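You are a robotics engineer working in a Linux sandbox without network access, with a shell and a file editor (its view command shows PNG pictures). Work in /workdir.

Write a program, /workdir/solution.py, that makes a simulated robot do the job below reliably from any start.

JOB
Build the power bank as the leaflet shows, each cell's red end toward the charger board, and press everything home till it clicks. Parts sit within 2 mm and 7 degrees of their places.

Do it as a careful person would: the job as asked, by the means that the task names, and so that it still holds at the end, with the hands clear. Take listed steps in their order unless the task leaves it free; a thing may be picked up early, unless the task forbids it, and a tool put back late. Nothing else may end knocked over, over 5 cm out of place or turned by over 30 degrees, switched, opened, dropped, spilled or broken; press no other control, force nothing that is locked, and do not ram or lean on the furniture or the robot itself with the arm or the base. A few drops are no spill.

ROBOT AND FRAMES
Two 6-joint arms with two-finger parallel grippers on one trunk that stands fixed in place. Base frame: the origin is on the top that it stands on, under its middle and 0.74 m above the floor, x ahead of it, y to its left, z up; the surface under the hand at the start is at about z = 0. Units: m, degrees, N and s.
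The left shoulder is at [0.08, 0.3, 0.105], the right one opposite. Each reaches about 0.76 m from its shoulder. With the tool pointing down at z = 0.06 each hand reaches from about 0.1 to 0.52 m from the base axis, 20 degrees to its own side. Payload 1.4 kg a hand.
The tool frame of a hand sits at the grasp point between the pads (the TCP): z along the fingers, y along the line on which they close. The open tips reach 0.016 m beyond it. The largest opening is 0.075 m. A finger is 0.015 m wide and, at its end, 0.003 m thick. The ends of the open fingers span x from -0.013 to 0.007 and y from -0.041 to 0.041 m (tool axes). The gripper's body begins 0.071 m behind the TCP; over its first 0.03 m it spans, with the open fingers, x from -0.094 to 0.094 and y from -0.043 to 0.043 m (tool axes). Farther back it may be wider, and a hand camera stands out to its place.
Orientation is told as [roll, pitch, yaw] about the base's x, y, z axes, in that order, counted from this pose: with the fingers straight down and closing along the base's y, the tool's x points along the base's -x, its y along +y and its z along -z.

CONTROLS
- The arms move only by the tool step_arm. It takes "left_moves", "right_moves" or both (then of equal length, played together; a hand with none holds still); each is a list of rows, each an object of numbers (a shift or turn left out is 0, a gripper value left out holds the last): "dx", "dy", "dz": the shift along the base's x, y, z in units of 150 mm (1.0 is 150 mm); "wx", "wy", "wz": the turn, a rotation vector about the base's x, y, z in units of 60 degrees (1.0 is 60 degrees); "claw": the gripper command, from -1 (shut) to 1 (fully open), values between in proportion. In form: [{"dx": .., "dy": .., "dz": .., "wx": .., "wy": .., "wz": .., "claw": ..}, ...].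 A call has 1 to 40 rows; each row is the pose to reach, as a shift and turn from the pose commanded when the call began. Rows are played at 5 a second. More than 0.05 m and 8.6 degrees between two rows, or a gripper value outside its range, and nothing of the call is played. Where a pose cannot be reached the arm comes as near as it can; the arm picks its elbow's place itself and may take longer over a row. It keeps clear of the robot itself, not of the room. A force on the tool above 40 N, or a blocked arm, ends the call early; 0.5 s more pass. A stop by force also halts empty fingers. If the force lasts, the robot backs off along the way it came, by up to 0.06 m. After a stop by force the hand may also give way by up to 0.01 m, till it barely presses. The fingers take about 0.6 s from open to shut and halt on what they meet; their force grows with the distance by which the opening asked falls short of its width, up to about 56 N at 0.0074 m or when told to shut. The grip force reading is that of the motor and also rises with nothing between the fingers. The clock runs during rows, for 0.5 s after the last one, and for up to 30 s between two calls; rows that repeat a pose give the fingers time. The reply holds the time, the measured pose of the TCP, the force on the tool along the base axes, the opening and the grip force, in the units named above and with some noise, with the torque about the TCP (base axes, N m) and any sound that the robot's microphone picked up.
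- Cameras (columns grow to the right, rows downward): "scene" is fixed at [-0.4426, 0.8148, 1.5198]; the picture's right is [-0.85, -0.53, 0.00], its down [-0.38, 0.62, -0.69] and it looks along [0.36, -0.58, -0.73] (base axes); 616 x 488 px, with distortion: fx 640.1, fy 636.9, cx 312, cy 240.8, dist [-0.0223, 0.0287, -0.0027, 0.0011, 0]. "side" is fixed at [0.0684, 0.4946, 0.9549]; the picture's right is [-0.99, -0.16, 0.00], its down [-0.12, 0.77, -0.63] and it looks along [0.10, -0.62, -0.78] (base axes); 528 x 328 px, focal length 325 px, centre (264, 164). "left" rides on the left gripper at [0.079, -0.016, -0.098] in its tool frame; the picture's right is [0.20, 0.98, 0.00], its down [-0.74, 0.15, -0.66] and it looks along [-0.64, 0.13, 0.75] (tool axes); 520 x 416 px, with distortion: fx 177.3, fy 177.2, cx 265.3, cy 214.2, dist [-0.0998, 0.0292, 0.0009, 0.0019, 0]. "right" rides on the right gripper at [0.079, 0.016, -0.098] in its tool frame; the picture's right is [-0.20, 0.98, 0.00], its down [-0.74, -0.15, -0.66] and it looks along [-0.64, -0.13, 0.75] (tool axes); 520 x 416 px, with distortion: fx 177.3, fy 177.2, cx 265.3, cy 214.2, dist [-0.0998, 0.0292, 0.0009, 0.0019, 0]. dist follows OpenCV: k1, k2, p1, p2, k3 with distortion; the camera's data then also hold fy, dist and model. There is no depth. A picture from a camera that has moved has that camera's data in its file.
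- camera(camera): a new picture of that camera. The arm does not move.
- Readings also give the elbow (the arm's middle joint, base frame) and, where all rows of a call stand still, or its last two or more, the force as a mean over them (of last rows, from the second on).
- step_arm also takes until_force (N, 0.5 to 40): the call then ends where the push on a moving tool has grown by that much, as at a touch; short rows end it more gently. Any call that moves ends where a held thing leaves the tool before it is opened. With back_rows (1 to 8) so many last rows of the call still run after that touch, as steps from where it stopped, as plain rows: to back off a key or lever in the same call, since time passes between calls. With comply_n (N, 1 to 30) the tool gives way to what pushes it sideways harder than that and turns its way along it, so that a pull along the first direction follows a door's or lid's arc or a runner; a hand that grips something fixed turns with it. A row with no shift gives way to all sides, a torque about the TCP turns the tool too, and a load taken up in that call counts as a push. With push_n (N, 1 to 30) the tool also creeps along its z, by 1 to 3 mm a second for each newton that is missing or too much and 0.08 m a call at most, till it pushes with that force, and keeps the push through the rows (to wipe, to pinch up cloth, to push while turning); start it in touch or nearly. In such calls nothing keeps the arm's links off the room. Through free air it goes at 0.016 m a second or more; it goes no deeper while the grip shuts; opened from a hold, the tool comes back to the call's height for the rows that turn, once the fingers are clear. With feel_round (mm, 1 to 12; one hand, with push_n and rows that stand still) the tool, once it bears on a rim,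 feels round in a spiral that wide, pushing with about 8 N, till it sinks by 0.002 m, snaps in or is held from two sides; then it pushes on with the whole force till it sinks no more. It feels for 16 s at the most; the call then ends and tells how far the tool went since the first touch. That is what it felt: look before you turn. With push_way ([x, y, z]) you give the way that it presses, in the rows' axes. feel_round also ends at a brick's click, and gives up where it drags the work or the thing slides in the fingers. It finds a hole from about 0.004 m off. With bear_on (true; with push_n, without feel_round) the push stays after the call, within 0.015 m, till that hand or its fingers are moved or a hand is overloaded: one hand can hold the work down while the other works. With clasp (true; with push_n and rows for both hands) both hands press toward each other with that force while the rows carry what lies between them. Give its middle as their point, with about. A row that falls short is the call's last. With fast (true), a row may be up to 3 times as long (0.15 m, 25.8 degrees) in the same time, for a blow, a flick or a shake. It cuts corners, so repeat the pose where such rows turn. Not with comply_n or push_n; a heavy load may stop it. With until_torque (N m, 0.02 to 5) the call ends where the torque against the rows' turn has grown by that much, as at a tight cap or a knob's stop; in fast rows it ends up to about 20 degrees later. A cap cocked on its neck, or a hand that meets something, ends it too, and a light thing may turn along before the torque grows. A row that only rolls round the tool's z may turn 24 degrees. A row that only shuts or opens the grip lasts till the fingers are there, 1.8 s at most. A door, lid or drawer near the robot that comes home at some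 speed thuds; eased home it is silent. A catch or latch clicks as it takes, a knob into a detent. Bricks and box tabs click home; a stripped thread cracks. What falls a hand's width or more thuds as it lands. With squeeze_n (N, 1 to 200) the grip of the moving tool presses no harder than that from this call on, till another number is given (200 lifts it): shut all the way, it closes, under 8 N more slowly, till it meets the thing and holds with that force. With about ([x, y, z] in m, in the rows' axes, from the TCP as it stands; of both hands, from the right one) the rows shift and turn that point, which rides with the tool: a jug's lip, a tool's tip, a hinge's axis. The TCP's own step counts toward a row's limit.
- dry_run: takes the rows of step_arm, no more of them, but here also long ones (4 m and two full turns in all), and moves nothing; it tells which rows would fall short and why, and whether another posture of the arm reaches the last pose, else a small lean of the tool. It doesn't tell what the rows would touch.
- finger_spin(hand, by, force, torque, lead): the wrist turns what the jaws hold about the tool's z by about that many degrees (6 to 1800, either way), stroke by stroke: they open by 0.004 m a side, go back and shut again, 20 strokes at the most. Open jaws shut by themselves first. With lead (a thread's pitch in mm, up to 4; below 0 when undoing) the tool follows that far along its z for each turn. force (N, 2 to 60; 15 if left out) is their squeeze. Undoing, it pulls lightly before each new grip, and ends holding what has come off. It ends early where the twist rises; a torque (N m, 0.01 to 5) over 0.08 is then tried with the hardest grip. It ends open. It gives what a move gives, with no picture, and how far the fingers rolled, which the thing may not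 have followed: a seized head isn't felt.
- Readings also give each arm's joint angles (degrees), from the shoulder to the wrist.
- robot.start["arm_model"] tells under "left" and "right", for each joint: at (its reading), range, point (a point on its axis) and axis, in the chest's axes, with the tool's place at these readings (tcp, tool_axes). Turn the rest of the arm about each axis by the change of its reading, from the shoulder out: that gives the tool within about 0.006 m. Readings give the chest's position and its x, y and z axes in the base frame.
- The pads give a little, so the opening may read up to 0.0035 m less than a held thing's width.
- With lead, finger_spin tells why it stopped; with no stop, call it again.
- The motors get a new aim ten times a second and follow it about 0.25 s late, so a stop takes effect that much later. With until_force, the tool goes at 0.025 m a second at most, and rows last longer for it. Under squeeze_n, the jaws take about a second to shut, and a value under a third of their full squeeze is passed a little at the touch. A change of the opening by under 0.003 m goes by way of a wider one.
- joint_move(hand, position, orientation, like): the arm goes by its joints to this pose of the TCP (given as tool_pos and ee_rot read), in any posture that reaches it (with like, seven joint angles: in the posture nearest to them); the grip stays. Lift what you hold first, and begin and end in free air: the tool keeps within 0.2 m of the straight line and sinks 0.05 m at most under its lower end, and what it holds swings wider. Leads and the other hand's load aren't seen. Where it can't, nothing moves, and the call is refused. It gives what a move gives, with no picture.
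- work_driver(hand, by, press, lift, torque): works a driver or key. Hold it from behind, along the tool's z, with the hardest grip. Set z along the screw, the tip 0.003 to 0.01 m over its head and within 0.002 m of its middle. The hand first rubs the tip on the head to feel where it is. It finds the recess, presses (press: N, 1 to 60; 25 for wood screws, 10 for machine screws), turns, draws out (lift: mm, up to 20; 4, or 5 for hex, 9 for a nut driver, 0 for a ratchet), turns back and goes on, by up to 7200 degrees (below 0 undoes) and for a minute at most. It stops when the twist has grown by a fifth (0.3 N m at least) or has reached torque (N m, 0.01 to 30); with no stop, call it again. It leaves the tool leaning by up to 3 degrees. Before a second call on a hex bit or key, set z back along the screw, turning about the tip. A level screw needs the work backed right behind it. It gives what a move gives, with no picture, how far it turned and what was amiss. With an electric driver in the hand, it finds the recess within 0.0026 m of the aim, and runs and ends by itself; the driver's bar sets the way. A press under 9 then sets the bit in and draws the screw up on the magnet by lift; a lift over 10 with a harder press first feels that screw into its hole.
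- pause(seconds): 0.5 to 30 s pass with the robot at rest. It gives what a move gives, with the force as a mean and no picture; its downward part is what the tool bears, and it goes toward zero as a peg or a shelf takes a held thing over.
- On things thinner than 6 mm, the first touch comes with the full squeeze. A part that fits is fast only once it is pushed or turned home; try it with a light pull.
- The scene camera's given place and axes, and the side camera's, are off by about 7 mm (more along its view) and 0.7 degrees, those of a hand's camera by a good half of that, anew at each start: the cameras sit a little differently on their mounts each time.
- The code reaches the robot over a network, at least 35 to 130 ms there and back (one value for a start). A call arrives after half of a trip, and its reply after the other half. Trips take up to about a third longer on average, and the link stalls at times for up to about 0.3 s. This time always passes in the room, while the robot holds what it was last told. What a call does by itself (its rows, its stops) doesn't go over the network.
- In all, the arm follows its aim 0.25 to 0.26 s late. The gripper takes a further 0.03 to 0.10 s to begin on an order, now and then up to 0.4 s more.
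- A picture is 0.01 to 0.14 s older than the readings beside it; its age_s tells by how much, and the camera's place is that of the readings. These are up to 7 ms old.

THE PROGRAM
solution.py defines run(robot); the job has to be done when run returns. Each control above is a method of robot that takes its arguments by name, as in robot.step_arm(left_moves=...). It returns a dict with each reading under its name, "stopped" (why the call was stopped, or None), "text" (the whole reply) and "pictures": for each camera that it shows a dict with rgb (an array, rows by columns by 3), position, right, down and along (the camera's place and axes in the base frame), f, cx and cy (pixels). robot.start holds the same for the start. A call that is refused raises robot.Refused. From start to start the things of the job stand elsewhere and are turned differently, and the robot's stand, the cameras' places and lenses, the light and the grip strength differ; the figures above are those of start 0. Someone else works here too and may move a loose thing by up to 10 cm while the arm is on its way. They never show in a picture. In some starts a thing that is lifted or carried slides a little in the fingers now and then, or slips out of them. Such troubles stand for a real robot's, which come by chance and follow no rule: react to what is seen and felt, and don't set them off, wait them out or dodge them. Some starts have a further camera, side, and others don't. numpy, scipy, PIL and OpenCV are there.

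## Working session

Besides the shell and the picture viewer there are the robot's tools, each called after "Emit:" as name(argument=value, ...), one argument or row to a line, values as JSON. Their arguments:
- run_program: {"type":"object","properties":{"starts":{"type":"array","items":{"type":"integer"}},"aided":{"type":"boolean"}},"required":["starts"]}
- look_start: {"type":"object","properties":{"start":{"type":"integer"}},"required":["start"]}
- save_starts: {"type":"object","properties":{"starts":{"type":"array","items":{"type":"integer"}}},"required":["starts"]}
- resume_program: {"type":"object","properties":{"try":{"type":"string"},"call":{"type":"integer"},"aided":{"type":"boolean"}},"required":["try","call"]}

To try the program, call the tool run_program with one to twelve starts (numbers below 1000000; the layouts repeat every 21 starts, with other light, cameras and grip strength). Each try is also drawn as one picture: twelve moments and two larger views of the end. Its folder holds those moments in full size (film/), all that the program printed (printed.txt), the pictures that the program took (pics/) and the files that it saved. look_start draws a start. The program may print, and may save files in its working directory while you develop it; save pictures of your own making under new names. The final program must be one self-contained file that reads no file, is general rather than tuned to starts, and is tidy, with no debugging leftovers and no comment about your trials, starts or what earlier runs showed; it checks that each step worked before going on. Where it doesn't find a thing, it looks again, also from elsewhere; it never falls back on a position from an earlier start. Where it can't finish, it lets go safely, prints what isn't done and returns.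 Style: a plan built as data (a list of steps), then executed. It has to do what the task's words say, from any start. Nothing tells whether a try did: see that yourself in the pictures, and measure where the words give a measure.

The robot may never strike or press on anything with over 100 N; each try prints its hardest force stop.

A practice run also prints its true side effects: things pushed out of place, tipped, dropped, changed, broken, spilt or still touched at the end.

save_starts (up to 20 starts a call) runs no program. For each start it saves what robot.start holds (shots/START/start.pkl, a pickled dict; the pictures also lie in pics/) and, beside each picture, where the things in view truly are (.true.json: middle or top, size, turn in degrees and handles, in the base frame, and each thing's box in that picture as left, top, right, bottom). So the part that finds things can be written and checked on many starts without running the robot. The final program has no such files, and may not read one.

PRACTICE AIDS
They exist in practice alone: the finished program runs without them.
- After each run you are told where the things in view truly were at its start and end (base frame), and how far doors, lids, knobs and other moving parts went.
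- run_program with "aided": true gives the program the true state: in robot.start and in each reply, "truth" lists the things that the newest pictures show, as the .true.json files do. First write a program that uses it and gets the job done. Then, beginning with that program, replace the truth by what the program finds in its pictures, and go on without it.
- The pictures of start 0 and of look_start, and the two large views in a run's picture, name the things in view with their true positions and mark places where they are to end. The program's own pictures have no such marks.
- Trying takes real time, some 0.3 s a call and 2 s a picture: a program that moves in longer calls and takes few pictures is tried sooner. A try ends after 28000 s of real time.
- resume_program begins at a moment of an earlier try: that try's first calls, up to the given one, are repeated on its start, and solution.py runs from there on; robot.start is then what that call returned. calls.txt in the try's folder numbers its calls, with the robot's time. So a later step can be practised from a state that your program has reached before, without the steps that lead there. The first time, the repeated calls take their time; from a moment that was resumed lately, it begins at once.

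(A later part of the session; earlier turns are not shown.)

```bash
cd /workdir && cat src/c_vision.py src/d_arm.py
```

```text
# ---------------------------------------------------------------- pictures

# For each colour, its first and last hue, its least and most saturation, and its least value.
HUES = {
    'red': (-15, 16, 0.42, 1, 0.15), 'orange': (16, 36, 0.45, 1, 0.2), 'yellow': (36, 62, 0.45, 1, 0.2),
    'green': (105, 170, 0.38, 1, 0.1), 'circuit': (95, 175, 0.13, 1, 0.1), 'cyan': (172, 210, 0.22, 1, 0.33),
    'blue': (206, 240, 0.28, 1, 0.15), 'table': (90, 168, 0.09, 0.33, 0.25),
}


class Lens:
    def __init__(self, picture):
        self.focal = np.array([picture['f'], picture.get('fy', picture['f'])])
        self.centre = np.array([picture['cx'], picture['cy']]) - 0.5
        self.bend = picture.get('dist', (0, 0, 0, 0, 0))
        self.size = np.array(picture['rgb'].shape[1::-1])

    def bent(self, flat):
        k1, k2, p1, p2, k3 = self.bend
        x, y = flat[..., 0], flat[..., 1]
        r = x * x + y * y
        gain = 1 + r * (k1 + r * (k2 + r * k3))
        return np.stack([x * gain + 2 * p1 * x * y + p2 * (r + 2 * x * x),
                         y * gain + 2 * p2 * x * y + p1 * (r + 2 * y * y)], -1)

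    def pixels(self, points):
        return self.bent(points[..., :2] / np.maximum(points[..., 2:], 1)) * self.focal + self.centre

    def rays(self, pixels):
        flat = wanted = (np.asarray(pixels, float) - self.centre) / self.focal
        for _ in range(20):
            flat = flat + 0.6 * (wanted - self.bent(flat))
        return np.concatenate([flat, np.ones_like(flat[..., :1])], -1)

    def holds(self, pixels, border=4):
        return ((pixels > border) & (pixels < self.size - 1 - border)).all(-1)


def sample(image, pixels, way=cv2.INTER_CUBIC):
    flat = np.clip(pixels.reshape(-1, 2), -9, 9999).astype(np.float32)
    rows = np.vstack([flat, np.zeros((512 - len(flat) % 512, 2), np.float32)]).reshape(-1, 512, 2)
    values = cv2.remap(image, rows, None, way, borderMode=cv2.BORDER_REPLICATE)
    return values.reshape(-1, *image.shape[2:])[:len(flat)].reshape(pixels.shape[:-1] + image.shape[2:])


@dataclass
class Fit:
    """A pose found in a picture, with the share of the edges in view that bear it out."""
    pose: np.ndarray
    doubt: np.ndarray
    support: float = 0.0
    seen: float = 0.0


def blended(a, b):
    """The pose that best agrees with two fits."""
    gain = a.doubt @ np.linalg.inv(a.doubt + b.doubt)
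    return Fit(nudged(a.pose, gain @ offset(b.pose, a.pose)), a.doubt - gain @ a.doubt, b.support, b.seen)


class View:
    """A picture of the hand camera, with the hand's pose and opening when it was taken."""

    def __init__(self, rgb, lens, joints, hand, mount, opening):
        self.rgb, self.lens, self.joints, self.opening = rgb, lens, joints, opening
        self.hand, self.mount = hand, mount

    @property
    def camera(self):
        return self.hand @ self.mount

    def mask(self, colour):
        hue, saturation, value = hsv_of(self)
        if colour in ('white', 'silver'):
            return (value > 0.36) & (saturation < 0.2) & ((np.abs(hue - 190) > 110) | (saturation < 0.06))
        if colour == 'black':
            return (value < 0.3) & (saturation < 0.3)
        if colour == 'shade':
            return (value < 0.62 * cv2.morphologyEx(value, cv2.MORPH_CLOSE, np.ones((17, 17)))) & (value < 0.25)
        low, high, palest, fullest, darkest = HUES[colour]
        return ((hue - low) % 360 < high - low) & (saturation > palest) & (saturation <= fullest) & (value > darkest)

    def shows(self, colour, points):
        """1 for the points that show the colour, 0 for those that do not, nan for those out of sight."""
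        shown = sample(self.mask(colour).astype(np.uint8), self.pixels(points), cv2.INTER_NEAREST)
        return np.where(self.in_sight(points), shown, np.nan)

    def patches(self, colour, height):
        """The patches of a colour as rectangles on a level: middle, length, width and heading."""
        mask = cv2.morphologyEx(self.mask(colour).astype(np.uint8), cv2.MORPH_CLOSE, np.ones((3, 3), np.uint8))
        for contour in cv2.findContours(mask, cv2.RETR_EXTERNAL, cv2.CHAIN_APPROX_NONE)[0]:
            if cv2.contourArea(contour) >= 6:
                points = self.on_level(contour[::len(contour) // 40 + 1, 0], height)
                if length(points - self.camera[:3, 3]).max() < 520:
                    middle, (a, b), angle = cv2.minAreaRect(points[:, :2].astype(np.float32))
                    yield np.r_[middle, height], max(a, b), min(a, b), angle + 90 * (b > a)

    def tint_at(self, points, colour):
        return sample(self.rgb, self.pixels(points)) @ TINTS[colour]

    def pixels(self, points):
        return self.lens.pixels(carry(inverse(self.camera), points))

    def on_level(self, pixels, height):
        """Where the rays through these pixels meet the level plane at that height."""
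        rays, eye = self.lens.rays(pixels) @ self.camera[:3, :3].T, self.camera[:3, 3]
        return eye + rays * ((height - eye[2]) / np.minimum(rays[..., 2], -1e-3))[..., None]

    def in_sight(self, points, others=()):
        """Which points are in the picture and hidden neither by the hand nor by the other shapes."""
        eye, clear = self.camera[:3, 3], self.lens.holds(self.pixels(points))
        hand = [(FINGERS[s], self.hand @ frame((0, s * self.opening / 2, 0))) for s in (-1, 1)]
        for shape, pose in hand + [(GRIPPER, self.hand)] + list(others):
            middle = carry(pose, shape.middle) - eye
            near = clear & (length(np.cross(unit(points - eye), middle)) < shape.radius + 2)
            if near.any():
                back = inverse(pose)
                clear[near] = ~shape.hides(carry(back, eye), carry(back, points[near]), 0.7)
        return clear

    def edges(self, shape, pose, others=()):
        """The shape's edges in sight, and which share of those that face the camera they are."""
        edges = shape.edges(carry(inverse(pose), self.camera[:3, 3]))
        clear = self.in_sight(carry(pose, edges.points), others)
        return edges[clear], clear.sum() / max(len(edges), 1)

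    def traced(self, edges, pose):
        """The edges' pixels, and there the ways along them and into their colour."""
        lay = inverse(self.camera) @ pose
        pixels, ahead, inside = (self.lens.pixels(carry(lay, edges.points + 0.05 * way))
                                 for way in (0, edges.along, edges.inward))
        along = unit(ahead - pixels)
        across = along[:, ::-1] * (1, -1)
        return pixels, along, across * np.sign((across * (inside - pixels)).sum(1))[:, None]

    def misses(self, edges, pose, reach):
        """How many pixels off the picture shows each edge, how surely, and how a step would move it."""
        pixels, along, across = self.traced(edges, pose)
        steps = np.arange(-reach - 1, reach + 1.1, 0.5)
        grid = (pixels[:, None, None] + steps[:, None, None] * across[:, None, None] +
                np.array([-0.8, 0, 0.8])[:, None] * along[:, None, None])
        profile = np.einsum('nstc,nc->ns', sample(self.rgb, grid), TINT_TABLE[edges.colours]) / 3
        rise, steps = profile[:, 2:] - profile[:, :-2], steps[2:-2]
        before, here, after = rise[:, :-2], rise[:, 1:-1], rise[:, 2:]
        merit = np.where((here >= before) & (here > after), np.minimum(here, 30), 0)
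        best = np.arange(len(edges)), (merit * np.exp(-0.8 * (steps / reach) ** 2)).argmax(1)
        vertex = (before - after)[best] / np.minimum((before - 2 * here + after)[best], -1e-6)
        points, back = carry(pose, edges.points), inverse(self.camera)
        moves = np.stack([((self.lens.pixels(carry(back, points + 0.01 * axis)) - pixels) * across).sum(1)
                          for axis in np.eye(3)], 1) / 0.01
        turns = np.radians(np.cross(points - pose[:3, 3], moves))
        return (steps[best[1]] + np.clip(vertex, -2, 2) / 4, np.clip(merit[best] / 8 - 0.3, 0, 1),
                np.hstack([moves, turns]), edges.colours)

    def fit(self, shape, guess, doubt, others=(), start=None, reach=4):
        """The shape's pose in this picture; doubt is the covariance of the guess."""
        pose = guess if start is None else start
        for turn, reach in enumerate((reach, reach, (reach + 2) // 2, 2, 2, 2)):
            if turn % 2 == 0:
                edges, seen = self.edges(shape, pose, others)
            if len(edges) < 8:
                return Fit(guess, doubt)
            step, cover, agree = settle_edges([self.misses(edges, pose, reach)], offset(guess, pose), doubt, reach)
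            pose = nudged(pose, step)
        return Fit(pose, cover, agree, seen)

    def loosened(self, fit, slack):
        """The fit with more doubt: the slack, and its distance, which a single picture tells poorly."""
        ray = np.r_[fit.pose[:3, 3] - self.camera[:3, 3], 0, 0, 0] / 30
        return Fit(fit.pose, fit.doubt + slack + np.outer(ray, ray), fit.support, fit.seen)

    def likeness(self, shape, pose, others=()):
        """The least share, over the shape's colours, of its edges that have their colour inside them."""
        edges, _ = self.edges(shape, pose, others)
        if len(edges) < 8:
            return 0
        pixels, _, across = self.traced(edges, pose)
        shares = [1]
        for index in np.unique(edges.colours):
            mine = edges.colours == index
            if COLOURS[index] in (*HUES, 'black') and mine.sum() >= 6:
                mask = self.mask(COLOURS[index]).astype(np.uint8)
                inside = [sample(mask, pixels[mine] + k * across[mine], cv2.INTER_NEAREST) for k in (1, 2, 3)]
                shares.append(np.max(inside, 0).mean())
        return min(shares)

    def search(self, shape, poses, span, others=(), keep=3, step=1.5):
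        """Those of the poses, each shifted on its level by up to span, that suit the picture best."""
        found = []
        for pose in poses:
            edges, seen = self.edges(shape, pose, others)
            if len(edges) < 8:
                continue
            edges = edges[::len(edges) // 70 + 1]
            pixels, _, across = self.traced(edges, pose)
            points = carry(pose, edges.points)
            rates = np.array([self.pixels(points + axis) - pixels for axis in np.eye(3)[:2]])
            axes = [np.linspace(-span, span, 2 * int(min(span * np.median(length(r)) / step, 24)) + 3) for r in rates]
            shifts = np.stack(np.meshgrid(*axes), -1).reshape(-1, 2)
            spots = np.rint(pixels + np.tensordot(shifts, rates, 1)).astype(int)
            u, v = np.clip(spots, 0, self.lens.size - 1).transpose(2, 0, 1)
            mix = (across[:, :, None] * TINT_TABLE[edges.colours][:, None]).reshape(-1, 6).astype(np.float32)
            rise = np.einsum('snc,nc->sn', slopes_of(self)[v, u], mix)
            merit = np.clip(rise / 7, -0.3, 1).mean(1) * min(1, 0.5 + seen)
            found.append((merit.max(), frame((*shifts[merit.argmax()], 0)) @ pose))
        return [pose for _, pose in sorted(found, key=lambda f: -f[0])[:keep]]


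@functools.lru_cache(4)
def hsv_of(view):
    return cv2.split(cv2.cvtColor(cv2.GaussianBlur(view.rgb, (0, 0), 0.6) / 255, cv2.COLOR_RGB2HSV))


@functools.lru_cache(2)
def slopes_of(view):
    soft = cv2.GaussianBlur(view.rgb, (0, 0), 1.0)
    return np.dstack([cv2.Sobel(soft, cv2.CV_32F, *way) / 8 for way in ((1, 0), (0, 1))])


def settle_edges(measures, pull, doubt, reach):
    """The step that best meets the measured edges and the guess, its covariance, and the share met."""
    miss, sure, slope, colours = (np.concatenate(column) for column in zip(*measures))
    blurs = colours[:, None] == np.unique(colours)
    slope, pull = np.c_[slope, blurs], np.r_[pull, np.zeros(blurs.shape[1])]
    prior = np.eye(len(pull)) / 0.3 ** 2
    prior[:6, :6] = np.linalg.inv(doubt)
    worth = min(1, 40 / len(miss)) / 0.3 ** 2
    step = np.zeros(len(pull))
    for width in reach * np.array([1, 0.6, 0.4, 0.3]):
        weight = worth * sure / (1 + ((miss - slope @ step) / width) ** 2) ** 2
        cover = np.linalg.inv(slope.T @ (slope * weight[:, None]) + prior)
        step = cover @ (slope.T @ (weight * miss) + prior @ pull)
    agree = (np.abs(miss - slope @ step) < 0.8) & (sure > 0.3)
    return step[:6], cover[:6, :6], agree.mean()


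def find_mount(views, given):
    """The camera's true pose in the hand's frame, from the outline of the fingers in the views."""
    alike = [View(v.rgb, v.lens, v.joints, np.eye(4), given, v.opening) for v in views]
    edges = [finger_edges(v.opening) for v in views]
    open_views = [v for v in alike if v.opening > 70]
    bright = cv2.GaussianBlur(np.percentile([v.rgb.mean(2) for v in open_views], 80, 0).astype(np.float32), (0, 0), 1)
    outline = finger_edges(75)

    def contrast(shift):
        pixels, _, across = open_views[0].traced(outline, frame(shift))
        return np.minimum(sample(bright, pixels - 1.5 * across) - sample(bright, pixels + 1.5 * across), 50).mean()

    pose = frame(max(itertools.product(range(-12, 13, 2), range(-10, 11, 2), range(-12, 13, 4)), key=contrast))
    for reach in (5, 4, 3, 2, 2, 2):
        measures = [v.misses(e, pose, reach) for v, e in zip(alike, edges)]
        step, _, _ = settle_edges(measures, offset(np.eye(4), pose), spread(5, 5, 5, 0.3, 0.3, 0.3), reach)
        pose = nudged(pose, step)
    return inverse(pose) @ given


# ---------------------------------------------------------------- the arm

JOINTS = [0, 1, 3, 4, 5, 6]
STIFFNESS = np.array([85, 85, 85, 10, 10, 10]) * np.pi / 180 * 1000
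DRAG = np.array([0.3, 0.42, 0.55, 0.45, 0.4, 0.35])
SHIVER = np.array([1.3, 1.7, -1.7, 1.3, -1.3, 1.3])


def shivering(joints, size=1.0):
    """A dying shiver about the joint angles, which frees the joints from their friction."""
    return [joints + SHIVER * share * (-1) ** k for k, share in enumerate(np.linspace(size, 0, round(12 * size)))]


class Chain:
    """The arm's kinematics, with errors: offsets of the joints, the stand's height and lean, the sag."""

    # Joint offsets, their sag under the hand's weight, the stand's height and lean, the hand's mounting.
    USUAL = np.array([0, 0, 0, 0, 0, 0.16, 0.03, 0.95, 1.3, 0, 0, -0.77, -1.4, 0, 0, 0.1, 0])
    DOUBTS = np.array([3, 3, 3, 3, 3, 0.03, 0.05, 0.25, 0.3, 1.5, 0.2, 0.2, 0.6, 0.8, 0.7, 0.2, 0.2])

    def __init__(self, start):
        model, chest = start['arm_model']['right'], np.array(start['chest position'])
        self.zero, self.limits = np.array(model['at'])[JOINTS], np.array(model['range'])[JOINTS]
        self.points = 1000 * (np.array(model['point'])[JOINTS] + chest)
        self.axes = unit(np.array(model['axis'])[JOINTS])
        self.rest = from_axes(1000 * (model['tcp'] + chest), *model['tool_axes']) @ TIP
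        self.foot = self.points[0] * (1, 1, 0)
        self.set_errors(np.zeros(len(self.DOUBTS)))

    def set_errors(self, errors):
        self.errors = errors
        self.offsets, self.sag = np.r_[0, errors[:5]], np.r_[0, errors[5:9], 0]
        self.stand = frame((0, 0, errors[9]), (*errors[10:12], 0))
        self.hand = self.rest @ frame(errors[12:15], (*errors[15:17], 0))

    def stiff_links(self, angles):
        pose, points, axes = self.stand, [], []
        for point, axis, angle in zip(self.points, self.axes, np.radians(angles)):
            points.append(pose[:3, :3] @ point + pose[:3, 3])
            axes.append(pose[:3, :3] @ axis)
            turn = np.eye(4)
            turn[:3, :3] = cv2.Rodrigues(axis * angle)[0]
            turn[:3, 3] = point - turn[:3, :3] @ point
            pose = pose @ turn
        return pose @ self.hand, np.array(points), np.array(axes)

    def links(self, joints):
        """The hand's pose, and a point on each joint's axis and that axis."""
        angles = joints + self.offsets - self.zero
        pose, points, axes = self.stiff_links(angles)
        if not self.sag.any():
            return pose, points, axes
        levers = carry(pose, (-40, 0, -110)) - points
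        return self.stiff_links(angles + self.sag * (levers[:, 0] * axes[:, 1] - levers[:, 1] * axes[:, 0]) / 100)

    def pose(self, joints):
        return self.links(joints)[0]

    def rates(self, joints):
        """The hand's pose, and the step that it makes for a degree of each joint."""
        pose, points, axes = self.links(joints)
        return pose, np.vstack([np.radians(np.cross(axes, pose[:3, 3] - points)).T, axes.T])

    def solve(self, pose, joints=None):
        """The joint angles for a pose of the hand, or None."""
        if joints is None:
            wrist = carry(pose, (-45, 0, -150)) - self.foot
            swing = heading(wrist)
            joints = np.array([swing, 15, 95, 60, 90, wrapped(swing - heading(np.cross(pose[:3, 1], UP)))])
        for _ in range(20):
            now, rates = self.rates(joints)
            error = offset(pose, now)
            if np.abs(error).max() < 1e-3:
                return joints
            change = np.linalg.solve(rates.T @ rates + 1e-5 * np.eye(6), rates.T @ error)
            joints = joints + change * min(1, 30 / np.abs(change).max())
        return None

    def calibrate(self, sights):
        """Fits the errors to sights of one thing at rest: pairs of a view and the thing's fit there."""
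        held = [inverse(view.hand) @ fit.pose for view, fit in sights]
        weights = [np.linalg.cholesky(np.linalg.inv(fit.doubt + spread(0.5, 0.5, 0.5, 0.2, 0.2, 0.2))).T
                   for _, fit in sights]

        def thing(guess):
            return frame((guess[0], guess[1], 0), (0, 0, guess[2]))

        def misfit(guess):
            self.set_errors(guess[3:])
            return np.concatenate([weight @ offset(self.pose(view.joints) @ lay, thing(guess))
                                   for (view, _), lay, weight in zip(sights, held, weights)])

        start = sights[0][1].pose
        guess = np.r_[start[:2, 3], heading(start[:3, 0]), self.errors]
        prior = np.diag(np.r_[0, 0, 0, self.DOUBTS ** -2.0])
        for width in (1000, 1000, 10, 4, 3):
            gaps = misfit(guess)
            slopes = np.array([misfit(guess + 0.05 * step) - gaps for step in np.eye(len(guess))]) / 0.05
            trust = np.repeat(1 / (1 + (length(gaps.reshape(-1, 6)) / width) ** 2), 6)
            guess = guess - np.linalg.solve(slopes * trust @ slopes.T + prior,
                                            slopes * trust @ gaps + prior @ (guess - np.r_[0, 0, 0, self.USUAL]))
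        return thing(guess), length(misfit(guess).reshape(-1, 6))

    def slack(self, joints):
        return np.minimum(joints - self.limits[:, 0], self.limits[:, 1] - joints).min()


class Arm:
    """The right arm. Its soft joints are steered one by one, allowing for their friction."""

    def __init__(self, robot):
        self.robot = robot
        self.clicks = 0
        self.told, self.chain = Chain(robot.start), Chain(robot.start)
        self.chain.set_errors(Chain.USUAL)
        self.read(robot.start)
        self.aim, self.goal = self.reading, self.joints

    def read(self, reply):
        """Takes in a reply; a pop, with which a part comes loose again, undoes a click."""
        turn = Rotation.from_euler('xyz', reply['right_ee_rot'], degrees=True).as_rotvec(degrees=True)
        self.reading = frame(1000 * np.array(reply['right_tool_pos']), turn) @ DOWN
        rough = np.array(reply['right_joint angles'])[JOINTS]
        joints = self.told.solve(self.reading @ TIP, rough)
        self.joints = rough if joints is None else joints
        self.opening = 1000 * reply['right_width']
        self.force = np.array(reply.get('right_mean force', reply['right_force']))
        self.listen(reply)

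    def listen(self, reply):
        heard = ' '.join(line for line in reply['text'].splitlines() if line.startswith('heard'))
        self.clicks += heard.count('snap') + heard.count('click') - heard.count('pop')

    @property
    def pose(self):
        return self.chain.pose(self.joints)

    def solve(self, pose):
        joints = self.chain.solve(pose, self.goal)
        if joints is None:
            raise Trouble('a pose is out of reach')
        return joints

    def tool(self, joints):
        """The tool's pose, as the robot reckons it, at these joint angles."""
        return self.told.pose(np.clip(joints, *(self.told.limits + (0.3, -0.3)).T)) @ inverse(TIP)

    def rows(self, poses, opening=None):
        claw = {} if opening is None else {'claw': float(np.clip(opening / 37.5 - 1, -1, 1))}
        steps = [offset(pose, self.aim) / np.repeat((150, 60), 3) for pose in poses]
        return [dict(zip(('dx', 'dy', 'dz', 'wx', 'wy', 'wz'), step.tolist()), **claw) for step in steps]

    def allows(self, path, opening=None):
        """Whether the robot itself finds the path, and a shiver at its end, in reach and clear of its body."""
        path = path[::-(len(path) // 36 + 1)][::-1] + [path[-1] + SHIVER, path[-1] - SHIVER]
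        reply = self.robot.dry_run(right_moves=self.rows(map(self.tool, path), opening))
        self.listen(reply)
        return 'fall short' not in reply['text']

    def play(self, path, opening=None, **options):
        """Sends the joint angles of the path as rows."""
        poses, last = [], self.aim
        for pose in map(self.tool, path):
            step = offset(pose, last)
            count = int(max(length(step[:3]) / 45, length(step[3:]) / 8)) + 1
            poses += [nudged(last, step * (k + 1) / count) for k in range(count)]
            last = pose
        self.goal = path[-1]
        for done in range(0, len(poses), 40):
            some = poses[done:done + 40]
            reply = self.robot.step_arm(right_moves=self.rows(some, opening), **options)
            self.read(reply)
            if reply['stopped'] or 'out of reach' in reply['text']:
                self.aim, self.goal = self.reading, self.joints
                raise Trouble(reply['stopped'] or 'a pose is out of reach')
            self.aim = some[-1]

    def glide(self, pose, opening=None, pace=8, shake=0):
        """Goes straight to the pose, leading each joint by its friction, and shivers there if told to."""
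        start = self.chain.pose(self.goal)
        step = offset(pose, start)
        count = int(max(length(step[:3]) / pace, length(step[3:]) / 5)) + 1
        path = [self.solve(nudged(start, step * k / count)) for k in range(count + 1)]
        led = [b + DRAG * np.clip((b - a) / (0.1 / count), -1, 1) for a, b in zip(path, path[1:])]
        self.play(led + (shivering(path[-1], shake) if shake else led[-1:] * 3 + path[-1:]), opening)

    def settle(self, pose, opening=None, within=0.6, tries=2):
        """Brings the fingertips to a pose in free air. What the arm stays off shows where its aim truly lies."""
        for _ in range(tries):
            if length(offset(pose, self.chain.pose(self.goal))) > 3:
                self.glide(pose, opening, shake=1)
            else:
                self.play(shivering(self.solve(pose)), opening)
            error = offset(self.reading, self.aim)
            if length(self.force) < 3.5:
                self.aim = nudged(self.aim, error * np.clip(length(error[:3]) / 4, 0.3, 0.9))
            if length(error[:2]) < within and abs(error[2]) < 2 * within:
                break

    def push(self, pose, force):
        """Aims so far under the pose that the fingertips press down there with about that force (N)."""
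        joints = self.solve(pose)
        bent = joints - force * np.degrees(self.chain.rates(joints)[1][2]) / STIFFNESS
        self.play([(self.goal + bent) / 2, bent, bent])

    def grip(self, opening, squeeze=None):
        """Moves the fingers alone."""
        self.play([self.goal] * 4, opening, **({'squeeze_n': squeeze} if squeeze else {}))
```

```bash
cd /workdir && cat src/e_kit.py src/f_room.py src/g_grips.py
```

```text
# ---------------------------------------------------------------- the kit

@dataclass
class Hint:
    """A patch of colour that gives a part away: its sizes, where on the part it lies, and the
    headings that the part may have, counted from the patch's."""
    colour: str
    long: tuple
    short: tuple
    anchor: tuple
    headings: tuple


def around(*middles, reach=5):
    return tuple(m + d for m in middles for d in (-reach, 0, reach))


def strip_hints(colour):
    return [Hint(colour, (42, 85), (1, 50), (0, 0, 10), around(90, reach=6))]


HINTS = {
    'shell': [Hint('white', (110, 260), (45, 130), (0, 0, 15), around(0, reach=4) + (-9, 9))],
    'lid': [Hint('blue', (120, 225), (45, 105), (0, 0, 5), around(0, 180, reach=4))],
    'cell': [Hint('green', (38, 90), (10, 40), (4, 0, 0), around(0, 180, reach=8)),
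             Hint('red', (8, 36), (4, 26), (-28.5, 0, 0), tuple(range(0, 360, 12)))],
    'strap': [Hint('orange', (45, 90), (7, 36), (0, 0, 5), around(90))],
    'board': [Hint('silver', (9, 30), (7, 24), (-4.5, y, 8), around(0, 90, 180, 270, reach=12)) for y in (-21, 21)],
    'display': [Hint('cyan', (7, 28), (4, 22), (0, 0, 16), tuple(range(0, 180, 12)))],
    'cap': [Hint('blue', (6, 34), (4, 18), (0, 0, 8), (0,))],
    'red strip': strip_hints('red'), 'yellow strip': strip_hints('yellow'), 'black strip': strip_hints('shade'),
}

# The heights at which a part's frame may lie: on its holder or a tray, or on the table.
LEVELS = {
    'shell': (0,), 'lid': (16.4, 0), 'cell': (9, 14), 'strap': (10, 0), 'board': (13, 0), 'display': (0, 5),
    'cap': (0, 5), 'red strip': (5,), 'yellow strip': (5,), 'black strip': (5,),
}

# Points that show more of a colour than those opposite, and so tell a part's two ends apart.
TELLS = {
    'shell': ('red', PLUS_SIGNS),
    'lid': ('gap', np.array([(x, y, 5.4) for x in (-76, -72) for y in (-1, 3, 7)])),
}

LEAST_SUPPORT = {'black strip': 0.82}
LOOSE = spread(10, 10, 3, 0.3, 0.3, 10)
TILTED = spread(10, 10, 4, 3, 3, 10)


def merit(fit):
    return fit.support * fit.seen ** 0.3


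def best_fit(view, kind, poses, span, doubt=None, others=(), reach=4):
    """The best fit that starts from one of the poses, or None if the picture bears none out."""
    shape, fits = LOOKS[kind], []
    doubt = (TILTED if kind == 'cell' else LOOSE) if doubt is None else doubt
    for pose in view.search(shape, poses, span, others):
        fit = view.fit(shape, pose, doubt, others, reach=reach)
        if fit.support > LEAST_SUPPORT.get(kind, 0.6) and fit.seen > 0.35 and view.likeness(shape, fit.pose, others) > 0.5:
            fits.append(fit)
    return max(fits, key=merit, default=None)


def table_round(view, kind, pose):
    """The share of the ground round a part's foot that is bare table."""
    corners = carry(pose, SHAPES[kind].corners)
    ring = corners + 4 * unit((corners - corners.mean(0)) * (1, 1, 0))
    ring[:, 2] = corners[:, 2].min()
    shown = view.shows('table', ring)[view.in_sight(ring, [(SHAPES[kind], pose)])]
    return shown.mean() if len(shown) else 0.5


def on_its_level(kind, fit, bare):
    """The fit laid flat on one of the part's usual levels, if it is close to that; bare tells table from tray."""
    levels = sorted(LEVELS[kind])
    levels, reach = (levels[:1], 7) if bare > 0.6 else (levels[-1:], 4.5) if bare < 0.2 else (levels, 2.5)
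    level = min(levels, key=lambda height: abs(height + 0.7 - fit.pose[2, 3])) + 0.7
    if abs(level - fit.pose[2, 3]) > reach or abs(fit.pose[2, 0]) > 0.1:
        return fit
    return blended(fit, Fit(levelled(fit.pose, level), spread(99, 99, 0.3, 0.2, 0.2, 99), fit.support, fit.seen))


def right_way_round(view, kind, fit):
    """Turns the fit end for end if need be; tells whether the picture settles that."""
    if kind not in TELLS:
        return True
    colour, points = TELLS[kind]
    ends = [carry(fit.pose, points * (s, s, 1)) for s in (1, -1)]
    tints = [view.tint_at(p[seen], colour).mean() if (seen := view.in_sight(p)).sum() >= 3 else np.nan for p in ends]
    if tints[1] > tints[0]:
        fit.pose = fit.pose @ frame(turn=(0, 0, 180))
    return abs(tints[1] - tints[0]) > 12


def sightings(view, kind, wanted, doubt=None, reach=4):
    """Fits of all the parts of a kind that the view shows at places that are wanted."""
    found = []
    for hint in HINTS[kind]:
        levels = LEVELS[kind]
        for middle, long, short, angle in view.patches(hint.colour, levels[0] + hint.anchor[2]):
            known = any(SHAPES[kind].distance(carry(inverse(f.pose), middle)) < 5 for f in found)
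            if known or not (hint.long[0] < long < hint.long[1] and hint.short[0] < short < hint.short[1] and wanted(middle)):
                continue
            spots = [view.on_level(view.pixels(middle), level + hint.anchor[2]) for level in levels]
            poses = [frame(spot, (0, 0, angle + turn)) @ frame(-np.array(hint.anchor))
                     for spot in spots for turn in hint.headings]
            fit = best_fit(view, kind, poses, 5 + 0.1 * long, doubt, reach=reach)
            if fit and right_way_round(view, kind, fit):
                found.append(fit)
    return found


# ---------------------------------------------------------------- the room

# Balls that cover the hand but for its fingers: middle, radius, and the radius kept from the arm itself.
HAND_BALLS = np.array([(77, 16, -100, 23, 23), (-45, 0, -110, 48, 0), (-17, 36, -80, 26, 45), (-17, -36, -80, 26, 45),
                       (-15, 45, -55, 20, 28), (-15, -45, -55, 20, 28), (-45, 42, -65, 20, 0), (-45, -42, -65, 20, 0)], float)
LEAFLET_LEAN = np.radians(22)
CRUISE = 42


def load_of(opening, kind=None, hold=None):
    """The corners of the fingers, and of the part that they hold, in the hand's frame."""
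    fingers = [finger_points(side, opening)[:2].reshape(-1, 3) for side in (-1, 1)]
    return np.vstack(fingers + ([carry(inverse(hold), SHAPES[kind].corners)] if kind else []))


def distance_to_segment(points, a, b):
    share = np.clip((points - a) @ (b - a) / ((b - a) @ (b - a)), 0, 1)
    return length(points - a - share[:, None] * (b - a))


class Room:
    """What the arm keeps clear of. Until the wall and the leaflets are seen, it assumes them close by."""

    def __init__(self, chain):
        self.chain = chain
        self.wall = frame((300, -630, 0), (0, 0, -90))
        self.stand = frame((470, -300, 0))
        self.leaflets = np.arange(-500, 700, 10.0)

    def measure(self, views):
        """Finds the lines where the table meets the wall and the leaflets; their x points off the table."""
        self.wall = self.border(views, -90, range(270, 520, 4), np.arange(20, 420, 8.0)) @ frame((10, 0, 0))
        self.stand = self.border(views, 0, range(380, 560, 4), np.arange(-280, 100, 8.0))
        along = np.arange(-500, 700, 10.0)
        behind = carry(self.stand, [(x, y, 0) for y in along for x in (12, 20, 28)])
        self.leaflets = along[~(share_shown(views, 'table', behind).reshape(-1, 3).mean(1) > 0.6)]

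    def border(self, views, way, distances, along):
        best, distances = [], np.array(distances)
        for turn in np.arange(-8, 8.1, 1):
            line_frame = frame(self.chain.foot, (0, 0, way + turn))
            points = carry(line_frame, [(x, y, 0) for x in distances for y in along])
            table = share_shown(views, 'table', points).reshape(len(distances), -1)
            steps = np.nan_to_num(table[:-4] + table[1:-3] - table[3:-1] - table[4:]).mean(1) / 2
            best.append((steps.max(), line_frame @ frame((distances[steps.argmax() + 2], 0, 0))))
        contrast, pose = max(best, key=first)
        if contrast < 0.15:
            raise Trouble("the table's border was not seen")
        return pose

    def gaps(self, points):
        """How far each point is from the wall, the leaflets and the mast."""
        x, y, z = carry(inverse(self.stand), points).T
        before = z * np.sin(LEAFLET_LEAN) - x * np.cos(LEAFLET_LEAN)
        beside = np.abs(y[:, None] - np.r_[self.leaflets, 1e4]).min(1) - 10
        return np.min([-carry(inverse(self.wall), points)[:, 0], np.maximum(before, beside), length(points[:, :2]) - 62], 0)

    def gap(self, joints, load):
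        """The least room that the arm has, and its load: the corners of the fingers and of what they hold."""
        hand, points, _ = self.chain.links(joints)
        balls, sizes, load = carry(hand, HAND_BALLS[:, :3]), HAND_BALLS[:, 3], carry(hand, load)
        column = self.chain.foot, self.chain.foot + (0, 0, 70)
        return np.concatenate([
            self.gaps(points[2:]) - (45, 48, 55, 45), self.gaps(balls) - sizes, self.gaps(load), balls[:, 2] - sizes,
            distance_to_segment(balls, *column) - HAND_BALLS[:, 4] - 30, distance_to_segment(load, *column) - 38,
            distance_to_segment(balls, points[1], points[2]) - HAND_BALLS[:, 4] - 27]).min()

    def strain(self, pose, load):
        """How awkward a pose of the hand is; inf if the arm cannot take it."""
        joints = self.chain.solve(pose)
        if joints is None:
            return np.inf
        slack, gap = self.chain.slack(joints), self.gap(joints, load)
        if slack < 2.5 or gap < 8:
            return np.inf
        return abs(joints[5]) / 60 + np.exp((10 - slack) / 5) + np.exp((25 - gap) / 10)

    def leg(self, a, b):
        """Joint angles from a to b, along which the fingertips' height changes evenly."""
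        ends = self.chain.pose(a), self.chain.pose(b)
        count = int(max(np.abs(b - a).max() / 7, length(ends[1][:3, 3] - ends[0][:3, 3]) / 35)) + 2
        path = []
        for share in np.sin(np.linspace(0, np.pi / 2, count + 1)[1:]) * 0.4 + np.linspace(0, 0.6, count + 1)[1:]:
            joints = a + share * (b - a)
            pose = self.chain.pose(joints)
            lack = ends[0][2, 3] + share * (ends[1][2, 3] - ends[0][2, 3]) - pose[2, 3]
            level = self.chain.solve(raised(pose, lack), joints)
            path.append(level if level is not None and (lack > 0 or self.chain.slack(level) > 2) else joints)
        return path

    def routes(self, start, goal, load):
        """The clear ways between two sets of joint angles: direct, or by poses nearer to the middle."""
        def hub(joints):
            swing = np.clip(joints[0], -30, 30)
            pose = frame(self.chain.foot + 240 * direction(swing) + (0, 0, 70), (0, 0, swing - joints[5])) @ DOWN
            return self.chain.solve(pose, np.r_[swing, 10, 100, 60, 90, joints[5]])

        least = min(self.gap(start, load) - 3, self.gap(goal, load) - 3, 15)
        for stops in ([], [hub(start)], [hub(goal)], [hub(start), hub(goal)]):
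            stops = [start, *stops, goal]
            path = [joints for a, b in zip(stops, stops[1:]) for joints in self.leg(a, b)]
            if all(self.gap(joints, load) > least for joints in path):
                yield path


def share_shown(views, colour, points):
    """For each point, the share of the views that show the colour there, the nearer ones counting more."""
    shown = np.array([view.shows(colour, points) for view in views])
    weights = np.array([length(points - view.camera[:3, 3]) ** -4 for view in views]) * np.isfinite(shown)
    return np.nansum(shown * weights, 0) / np.where(weights.any(0), weights.sum(0), np.nan)


# ---------------------------------------------------------------- grips

@dataclass
class Grip:
    """A way to hold a part: between which point's sides, turned how, how wide, and how far the tips
    reach beyond that point. One that does not fit serves only to move the part. To let go, the
    fingers open by the slack."""
    point: tuple
    yaw: float
    width: float
    depth: float
    fits: bool = True
    cost: float = 0.0
    slack: float = 4.0

    def hold(self, pitch=0, roll=0, skew=0):
        """The hand's pose in the part's frame."""
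        return (frame(self.point, (0, 0, self.yaw + skew)) @ DOWN @ frame(turn=(0, pitch, 0)) @ frame(turn=(roll, 0, 0)) @
                frame((0, 0, self.depth)))


def both_ways(point, yaw, *rest, **options):
    return [Grip(point, yaw + turn, *rest, **options) for turn in (0, 180)]


STRIP_GRIPS = both_ways((0, 0, 15), 90, 3, 0.5)
RED_STRIP_GRIPS = both_ways((0, 12, 15), 90, 3, 0.5) + both_ways((0, -12, 15), 90, 3, 0.5)
GRIPS = {
    'board': both_ways((-3, 0, 6.5), 0, 54.6, 0.8, slack=2.4),
    'cap': [Grip((0, 0, 11), 0, 8, 3, slack=3)],
    'display': [Grip((0, y, 12), 90, 14, 3, cost=abs(y) / 4, slack=2.6) for y in (-3, 0, 3)] + [Grip((0, 0, 11), 0, 18, 3, False)],
    'red strip': RED_STRIP_GRIPS, 'yellow strip': STRIP_GRIPS, 'black strip': STRIP_GRIPS,
    'cell': both_ways((0, 0, 0), 0, 18, 2.5) + both_ways((0, 0, 0), 90, 65, 3, False) +
            [grip for x in (-16, 16) for grip in both_ways((x, 0, 0), 0, 18, 2.5, cost=3)] +
            [grip for x in (-24, 24) for grip in both_ways((x, 0, 0), 0, 18, 0, False, 5)],
    'strap': [Grip((0, 0, 5), 90, 14, 2), Grip((0, 0, 5), 0, 68, 2, cost=1)],
    'lid': both_ways((0, 0, 4), 0, 68, 2),
}

# The turns about its upright axis that leave a part as it is.
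TWINS = {'cap': range(0, 360, 15), 'display': (0, 180), 'strap': (0, 180),
         'red strip': (0, 180), 'yellow strip': (0, 180), 'black strip': (0, 180)}

# How far the hand may pitch, roll and skew from a grip. The pads square the part up as they close.
LEANS = {
    'lid': ((0,), (0,), (0,)), 'board': ((0, 12), (0,), (0,)), 'strap': ((0, 12, 24), (0, 10), (0,)),
    'cell': ((0, 12, 24, 35), (0, 12, 24), (0,)), 'cap': ((0, 12, 24, 35), (0, 10), (0,)),
    'display': ((0, 12, 24, 33), (0, 10), (0, 22)),
}


def twins(kind, pose):
    return [pose @ frame(turn=(0, 0, turn)) for turn in TWINS.get(kind, (0,))]


def finger_room(hand, openings, others, floor=-100):
    """The least distance of the fingers, and of the rest of the hand, from the other shapes and the floor."""
    skin = [SKIN[s] + (0, s * opening / 2, 0) for s in (-1, 1) for opening in openings]
    points = carry(hand, np.vstack(skin + [HAND_BALLS[:, :3]]))
    sizes = np.r_[np.zeros(len(points) - len(HAND_BALLS)), HAND_BALLS[:, 3]]
    gaps = [(shape.distance(carry(inverse(pose), points)) - sizes).min() for shape, pose in others
            if (length(points - carry(pose, shape.middle)) - sizes).min() < shape.radius + 3]
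    return min(gaps + [points[:, 2].min() - floor])


def underside(kind, pose):
    return carry(pose, SHAPES[kind].corners)[:, 2].min()


def drawn_back(hand, load, height):
    """The hand drawn back along its fingers until none of its load is under that height."""
    lack = max(0, height - carry(hand, load)[:, 2].min())
    return hand @ frame((0, 0, lack / hand[2, 2]))


@dataclass
class Pick:
    """A grip on a part: the hand's pose in the part's frame, its opening, and its hold once the part is lifted."""
    grip: Grip
    reach: np.ndarray
    opening: float
    hold: np.ndarray
    cost: float


def picks(room, kind, pose, others):
    """The picks that the arm can make, roughly the easiest first."""
    leans = itertools.product(*map(either_way, LEANS.get(kind, ((0, 12, 24), (0,), (0,)))))
    ways = [(grip.cost + sum((np.abs(lean) / (12, 8, 7)) ** 1.5), grip, lean) for lean in leans for grip in GRIPS[kind]]
    floor = min(underside(kind, pose), 5) - 0.5
    for cost, grip, lean in sorted(ways, key=first):
        width = grip.width + abs(lean[2]) / 5
        load = load_of(min(width + 8, 75))
        for twin in twins(kind, np.eye(4)):
            reach = twin @ grip.hold(*lean)
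            strain = room.strain(pose @ reach, load)
            if strain < np.inf and room.strain(drawn_back(pose @ reach, load, CRUISE + 8), load) < np.inf:
                for spare in (6, 4, 2.2):
                    opening = min(width + 2 * spare, 75)
                    if finger_room(pose @ reach, (opening, grip.width), others, floor) > 0.6:
                        yield Pick(grip, reach, opening, grip.hold(lean[0]), cost + strain + (6 - spare) / 2)
                        break


def drop_height(hand, grip, others):
    """How far above this pose the fingers must stay so that they have room to let go."""
    for height in np.arange(0, 22, 0.5):
        if finger_room(raised(hand, height), (grip.width, grip.width + grip.slack - 0.4), others) > 0.4:
            return height
    return np.inf


def landing(room, kind, hold, grip, goal, others):
    """The best of the turns with which the part, held so, can be let go at the goal: its cost, and that turn."""
    load = load_of(grip.width, kind, hold)
    options = [(room.strain(goal @ turn @ hold, load), turn) for turn in twins(kind, np.eye(4)) if grip.fits]
    options = [(strain + drop_height(goal @ turn @ hold, grip, others) / 2, turn) for strain, turn in
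               sorted(options, key=first)[:6]
               if strain < np.inf and room.strain(drawn_back(goal @ turn @ hold, load, CRUISE), load) < np.inf]
    return min(options, key=first, default=(np.inf, None))
```

```bash
cd /workdir && cat src/h_bench.py
```

```text
# ---------------------------------------------------------------- the bench

# Places to look from: bearing and distance from the arm's foot, the hand's yaw and its pitch.
FIRST_LOOKS = [(45, 200, 0, 0), (20, 200, 0, 0), (-5, 200, 0, 0), (-30, 200, 0, 0)]
FURTHER_LOOKS = [(-55, 200, 0, 0), (-80, 190, 20, 0), (-55, 350, 0, -12), (-35, 400, 0, -15), (-5, 370, 0, -12),
                 (25, 390, 0, -15), (50, 330, 0, -10), (65, 200, 0, 0), (30, 170, 0, 22), (-35, 170, 0, 22)]

# The hand's yaw, pitch and roll, and its distance, for the looks at the shell that calibrate the arm.
TOUR = [(0, 0, 0, 60), (45, -20, 0, 70), (95, 0, 0, 60), (55, 15, 0, 80), (10, 0, 20, 70), (0, 22, 0, 70),
        (-10, 0, -20, 70), (-55, 15, 0, 80), (-95, 0, 0, 60), (-45, -20, 0, 70), (0, -25, 0, 80)]

ROUGH = spread(20, 20, 10, 4, 4, 8)
ARM_SLACK = spread(0.6, 0.6, 0.6, 0.3, 0.3, 0.3)
RESTING = spread(4, 4, 1, 0.6, 0.6, 4)
ASKEW = spread(6, 6, 5, 12, 12, 10)
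GRIPPED = spread(0.5, 0.3, 0.6, 0.7, 1, 0.7)
STEADY = spread(0.2, 0.2, 0.25, 0.4, 0.5, 0.4)
SLIPPED = spread(0.8, 0.3, 4, 1, 8, 1)
TABLE = np.stack(np.meshgrid(np.arange(-60, 540, 5.0), np.arange(-740, 100, 5.0), [0], indexing='ij'), -1)[:, :, 0]


def camera_pose(picture):
    return from_axes(1000 * np.array(picture['position']), picture['right'], picture['down'], picture['along'])


@dataclass(eq=False)
class Part:
    kind: str
    pose: np.ndarray
    worth: float = 0.0
    askew: bool = False
    tried: list = field(default_factory=list)

    @property
    def body(self):
        return SHAPES[self.kind], self.pose

    @property
    def middle(self):
        return carry(self.pose, SHAPES[self.kind].middle)

    def overlaps(self, other):
        if other.kind == self.kind and length((other.middle - self.middle)[:2]) < 16:
            return True
        return any(SHAPES[a.kind].distance(carry(inverse(a.pose), b.middle)) < 3 for a, b in ((self, other), (other, self)))


class Bench:
    """Moves the hand about, and keeps what its camera has shown of the things on the table."""

    def __init__(self, robot):
        self.robot, self.arm = robot, Arm(robot)
        self.room = Room(self.arm.chain)
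        picture = robot.start['pictures']['right']
        self.lens, self.gains = Lens(picture), np.ones(3, np.float32)
        self.mount = self.given = inverse(self.arm.reading @ TIP) @ camera_pose(picture)
        self.shell = None
        self.loose = []
        self.seated = []
        self.held = self.grip = None
        self.placed = False
        self.bare = np.zeros(TABLE.shape[:2], bool)

    def assembly(self):
        """The shell and what is seated in it; the seated parts' poses are kept in the shell's frame."""
        return [(SHAPES['shell'], self.shell)] + [(SHAPES[p.kind], self.shell @ p.pose) for p in self.seated]

    def others(self, but=None):
        return self.assembly() + [part.body for part in self.loose if part is not but and part.worth > 0.2]

    def load(self, opening=None):
        """The corners of the fingers and of the held part, whose pose is kept in the hand's frame."""
        opening = max(self.arm.opening, opening or 0)
        return load_of(opening, self.held.kind, inverse(self.held.pose)) if self.held else load_of(opening)

    def in_hand(self, view):
        return [(SHAPES[self.held.kind], view.hand @ self.held.pose)] if self.held else []

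    def way(self, pose, opening=None, start=None):
        """Joint angles that lead to the pose over the top of everything on the table."""
        chain, load = self.arm.chain, self.load(opening)
        start = self.arm.goal if start is None else start
        up = chain.solve(drawn_back(chain.pose(start), load, CRUISE), start)
        over, goal = chain.solve(drawn_back(pose, load, CRUISE)), chain.solve(pose)
        if over is None or goal is None:
            raise Unreachable('a pose is out of reach')
        up = start if up is None else up
        rise, sink = (self.room.leg(a, b) if np.abs(a - b).max() > 0.3 else [] for a, b in ((start, up), (over, goal)))
        for route in self.room.routes(up, over, load):
            if self.arm.allows(rise + route + sink, opening):
                return rise + route + sink
        raise Unreachable('there is no clear way')

    def travel(self, pose, opening=None):
        self.arm.play(self.way(pose, opening), opening)

    def look(self):
        reply = self.robot.camera(camera='right')
        self.arm.listen(reply)
        picture = reply['pictures']['right']
        joints = self.arm.told.solve(camera_pose(picture) @ inverse(self.given), self.arm.joints)
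        return View(picture['rgb'] * self.gains, self.lens, joints, self.arm.chain.pose(joints), self.mount, self.arm.opening)

    def looks_from(self, poses, openings=(None,)):
        """The views from those of the poses that the arm can take."""
        for pose, opening in zip(poses, itertools.cycle(openings)):
            if self.room.strain(pose, self.load(opening)) < np.inf:
                with contextlib.suppress(Unreachable):
                    self.travel(pose, opening)
                    yield self.look()

    def outlooks(self, places):
        return [frame(self.arm.chain.foot + distance * direction(bearing) + (0, 0, 110), (0, 0, bearing + yaw)) @
                frame(turn=(0, pitch, 0)) @ DOWN for bearing, distance, yaw, pitch in places]

    def tour(self):
        bearing = heading(self.shell[:3, 3] - self.arm.chain.foot)
        poses = [frame(self.shell[:3, 3] + (0, 0, 24), (0, 0, bearing + yaw)) @ frame(turn=(roll, pitch, 0)) @ DOWN @
                 frame((-30, 0, -distance)) for yaw, pitch, roll, distance in TOUR]
        return [drawn_back(pose, load_of(75), CRUISE + 25) for pose in poses]

    def get_bearings(self):
        """Finds the camera's true place on the hand, the arm's errors, the room and the parts."""
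        views = list(self.looks_from(self.outlooks(FIRST_LOOKS), (75, 15)))
        grey = np.mean([view.rgb[375:410, 260:330].mean((0, 1)) for view in views], 0)
        self.gains = self.gains * (grey.mean() / grey)
        for view in views:
            view.rgb *= grey.mean() / grey
        self.fit_mount(views)
        further = self.looks_from(self.outlooks(FURTHER_LOOKS))
        while not self.calibrate(views):
            views.append(next(further, None))
            if views[-1] is None:
                raise Trouble('the shell is nowhere to be seen')
        for _ in range(4):
            tour = list(self.looks_from(self.tour(), (75, 15)))
            self.fit_mount(views + tour)
            agreeing = self.calibrate(tour + views)
            views = tour + views[:12]
            self.room.measure(views)
            if agreeing >= 10:
                break
            views = list(self.looks_from(self.outlooks(FIRST_LOOKS), (75, 15)))
            self.calibrate(views)
        else:
            raise Trouble('the views of the shell do not agree')
        further = list(self.looks_from(self.outlooks(FURTHER_LOOKS), (15,)))
        self.room.measure(views + further)
        for view in views[-4:] + further:
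            self.notice(view)

    def fit_mount(self, views):
        self.mount = find_mount(views, self.given)
        for view in views:
            view.mount = self.mount

    def calibrate(self, views):
        """Fits the arm's errors and the shell's pose to the views; tells how many of them agree."""
        sights = [(view, fit) for view in views
                  for fit in sightings(view, 'shell', lambda spot: spot[0] < 450 and spot[1] < 0, ROUGH, 6)
                  if fit.support > 0.75 and fit.seen > 0.5]
        if not sights:
            return 0
        self.shell, misfits = self.arm.chain.calibrate(sights)
        for view in views:
            view.hand = self.arm.chain.pose(view.joints)
        return (misfits < 4).sum() if np.mean(misfits < 4) > 0.7 else 1

    def on_table(self, spot):
        """Whether a loose part of the kit can lie at this spot."""
        ahead, aside = carry(inverse(self.room.stand), spot)[:2]
        free = np.abs(self.room.leaflets - aside).min(initial=99) > 10
        inside = (np.abs(carry(inverse(self.shell), spot)[:2]) < (89, 34)).all()
        return -750 < carry(inverse(self.room.wall), spot)[0] < 0 and ahead < 35 * free and spot[0] > 0 and not inside

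    def notice(self, view, within=600):
        """Takes note of the bare table and of the loose parts that the view shows near the hand."""
        self.bare |= view.shows('table', TABLE.reshape(-1, 3)).reshape(self.bare.shape) == 1
        for kind in HINTS:
            if kind != 'shell':
                for fit in sightings(view, kind, lambda spot: self.on_table(spot) and length((spot - view.hand[:3, 3])[:2]) < within):
                    self.note(Part(kind, fit.pose, merit(fit) ** 4 * 200 / length(fit.pose[:3, 3] - view.camera[:3, 3])))

    def note(self, part):
        """Adds the part to the loose ones, unless one that was seen better lies in its place."""
        rivals = [old for old in self.loose if old.overlaps(part)]
        if all(part.worth > old.worth * (0.7 if old.kind == part.kind else 1) for old in rivals):
            self.loose = [old for old in self.loose if old not in rivals] + [part]

    def find(self, kind):
        """A loose part of that kind: one that lies askew, else the likeliest. Looks round if none is known."""
        views = self.looks_from(self.outlooks(FIRST_LOOKS + FURTHER_LOOKS), (15,))
        while not (known := [part for part in self.loose if part.kind == kind]):
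            view = next(views, None)
            if view is None:
                raise Trouble(f'no {kind} is to be seen')
            self.notice(view)
        return max(known, key=lambda part: (part.askew, part.worth))

    def vantages(self, part, eyes):
        """Poses of the hand from which the camera shows the part whole, and otherwise than from these eyes."""
        load, now, options = load_of(75), self.arm.pose, []
        bearing = heading(part.middle - self.arm.chain.foot)
        for yaw, pitch, x, y in itertools.product(range(-90, 91, 30), (0, -20, 20), (-30, 15, 55, 95), (-105, -50, 16, 80, 135)):
            pose = frame(part.middle, (0, 0, bearing + yaw)) @ frame(turn=(0, pitch, 0)) @ DOWN @ frame((-x, -y, -30))
            pose = drawn_back(pose, load, CRUISE + 8)
            ray = part.middle - carry(pose, self.mount[:3, 3])
            apart = min((angle_between(part.middle - eye, ray) for eye in eyes), default=90)
            edgewise = max(0, 0.57 - abs(unit(ray) @ part.pose[:3, 0])) * ('strip' in part.kind)
            options.append((max(0, 40 - apart) / 4 + length(ray) / 25 + 25 * edgewise + abs(pitch) / 20 +
                            abs(wrapped(heading(pose[:3, 0]) - heading(now[:3, 0]))) / 60, pose))

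        def rated(cost, pose):
            shown = View(None, self.lens, None, pose, self.mount, 75).in_sight(carry(part.pose, SHAPES[part.kind].corners))
            return (cost + 12 * (1 - shown.mean()) + self.room.strain(pose, load) if shown.mean() > 0.6 else np.inf), pose

        options = itertools.starmap(rated, sorted(options, key=first))
        return [pose for _, pose in sorted(itertools.islice(filter(lambda o: o[0] < np.inf, options), 16), key=first)]

    def locate(self, part):
        """Looks at a loose part from two sides; returns its fit, or forgets the part if it is not there."""
        eyes, fits, bare, view = [], [], [], None
        while len(fits) < 2 and len(eyes) < 3 + 2 * len(fits):
            if not (views := list(itertools.islice(self.looks_from(self.vantages(part, eyes), (75,)), 1))):
                break
            view, = views
            eyes.append(view.camera[:3, 3])
            if fit := self.sight_loose(view, part, 6 if fits else 12):
                fits.append(view.loosened(fit, ARM_SLACK))
                bare.append(table_round(view, part.kind, fit.pose))
                part.pose, part.worth = fit.pose, 9
        if fits:
            fit = functools.reduce(blended, fits)
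            fit = fit if part.askew else on_its_level(part.kind, fit, np.mean(bare))
            part.pose = fit.pose
        else:
            self.loose.remove(part)
        if view:
            self.notice(view, 150 if fits else 600)
        return fit if fits else None

    def sight_loose(self, view, part, span):
        """A fit of a loose part near where it is thought to be, or None."""
        steps = [(0, 0, 0, 0, 0, turn) for turn in (-span / 2, 0, span / 2)]
        if part.askew and span > 6:
            steps += [(0, 0, height, *tilt, 0) for height in (3, 7) for tilt in ((0, 0), (15, 0), (-15, 0), (0, 15), (0, -15))]
        poses = [part.pose @ frame(step[:3], step[3:]) for step in steps]
        return best_fit(view, part.kind, poses, span, ASKEW if part.askew else None, self.assembly())

    def sight_shell(self, view):
        """Updates the shell's pose from the view; tells whether it shows the shell."""
        others = self.assembly()[1:] + self.in_hand(view)
        level = levelled(self.shell, self.shell[2, 3])
        fit = view.fit(SHAPES['shell'], level, RESTING, others, self.shell)
        for turns, span in (((-3, 0, 3), 8), (range(-12, 13, 3), 25)):
            if fit.support < 0.88:
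                found = best_fit(view, 'shell', [level @ frame(turn=(0, 0, turn)) for turn in turns], span, RESTING, others)
                fit = max(filter(None, (fit, found)), key=merit)
        shown = fit.seen > 0.25 and fit.support > (0.68 if length(offset(fit.pose, self.shell)) < 3 else 0.8)
        if shown:
            self.shell = fit.pose
        return shown

    def find_shell(self):
        """Looks for the shell round where it was, and then all over the table."""
        hint, = HINTS['shell']
        for view in self.looks_from(self.tour()[::2] + self.outlooks(FIRST_LOOKS + FURTHER_LOOKS)):
            old = self.shell
            guesses = [frame((*middle[:2], 0), (0, 0, angle + 180 * (abs(wrapped(angle - heading(old[:3, 0]))) > 90)))
                       for middle, long, short, angle in view.patches(hint.colour, hint.anchor[2])
                       if hint.long[0] < long < hint.long[1] and hint.short[0] < short < hint.short[1]]
            for self.shell in [old] + guesses:
                if self.sight_shell(view):
                    return
            self.shell = old
        raise Trouble('the shell is nowhere to be seen')

    def sight_held(self, view, doubt, others=()):
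        """Updates the held part's pose in the hand from the view; tells whether it shows the part.

        A part that is not where it was has slid down or swung between the pads.
        """
        shape, pose = SHAPES[self.held.kind], view.hand @ self.held.pose
        axes = np.kron(np.eye(2), view.hand[:3, :3])
        axes[:3, 3:] = np.radians(np.cross(axes[3:, 3:].T, pose[:3, 3] - view.hand[:3, 3])).T
        fit = view.fit(shape, pose, axes @ doubt @ axes.T, others)
        if fit.support < 0.9 or length(offset(fit.pose, pose)[:3]) > 1.5:
            starts = [raised(view.hand @ frame(turn=(0, swing, 0)) @ self.held.pose, -drop)
                      for swing in range(-24, 25, 6) for drop in range(-4, 11, 2)]
            slipped = max((view.fit(shape, pose, axes @ SLIPPED @ axes.T, others, start, 3)
                           for start in view.search(shape, starts, 0.5, others)), key=merit, default=fit)
            if slipped.support > fit.support + 0.12 or (slipped.support >= fit.support and length(offset(fit.pose, pose)[:3]) > 1.5):
                fit = slipped
        if fit.support > 0.45:
            self.held.pose = inverse(view.hand) @ fit.pose
        return fit.support > 0.45
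```

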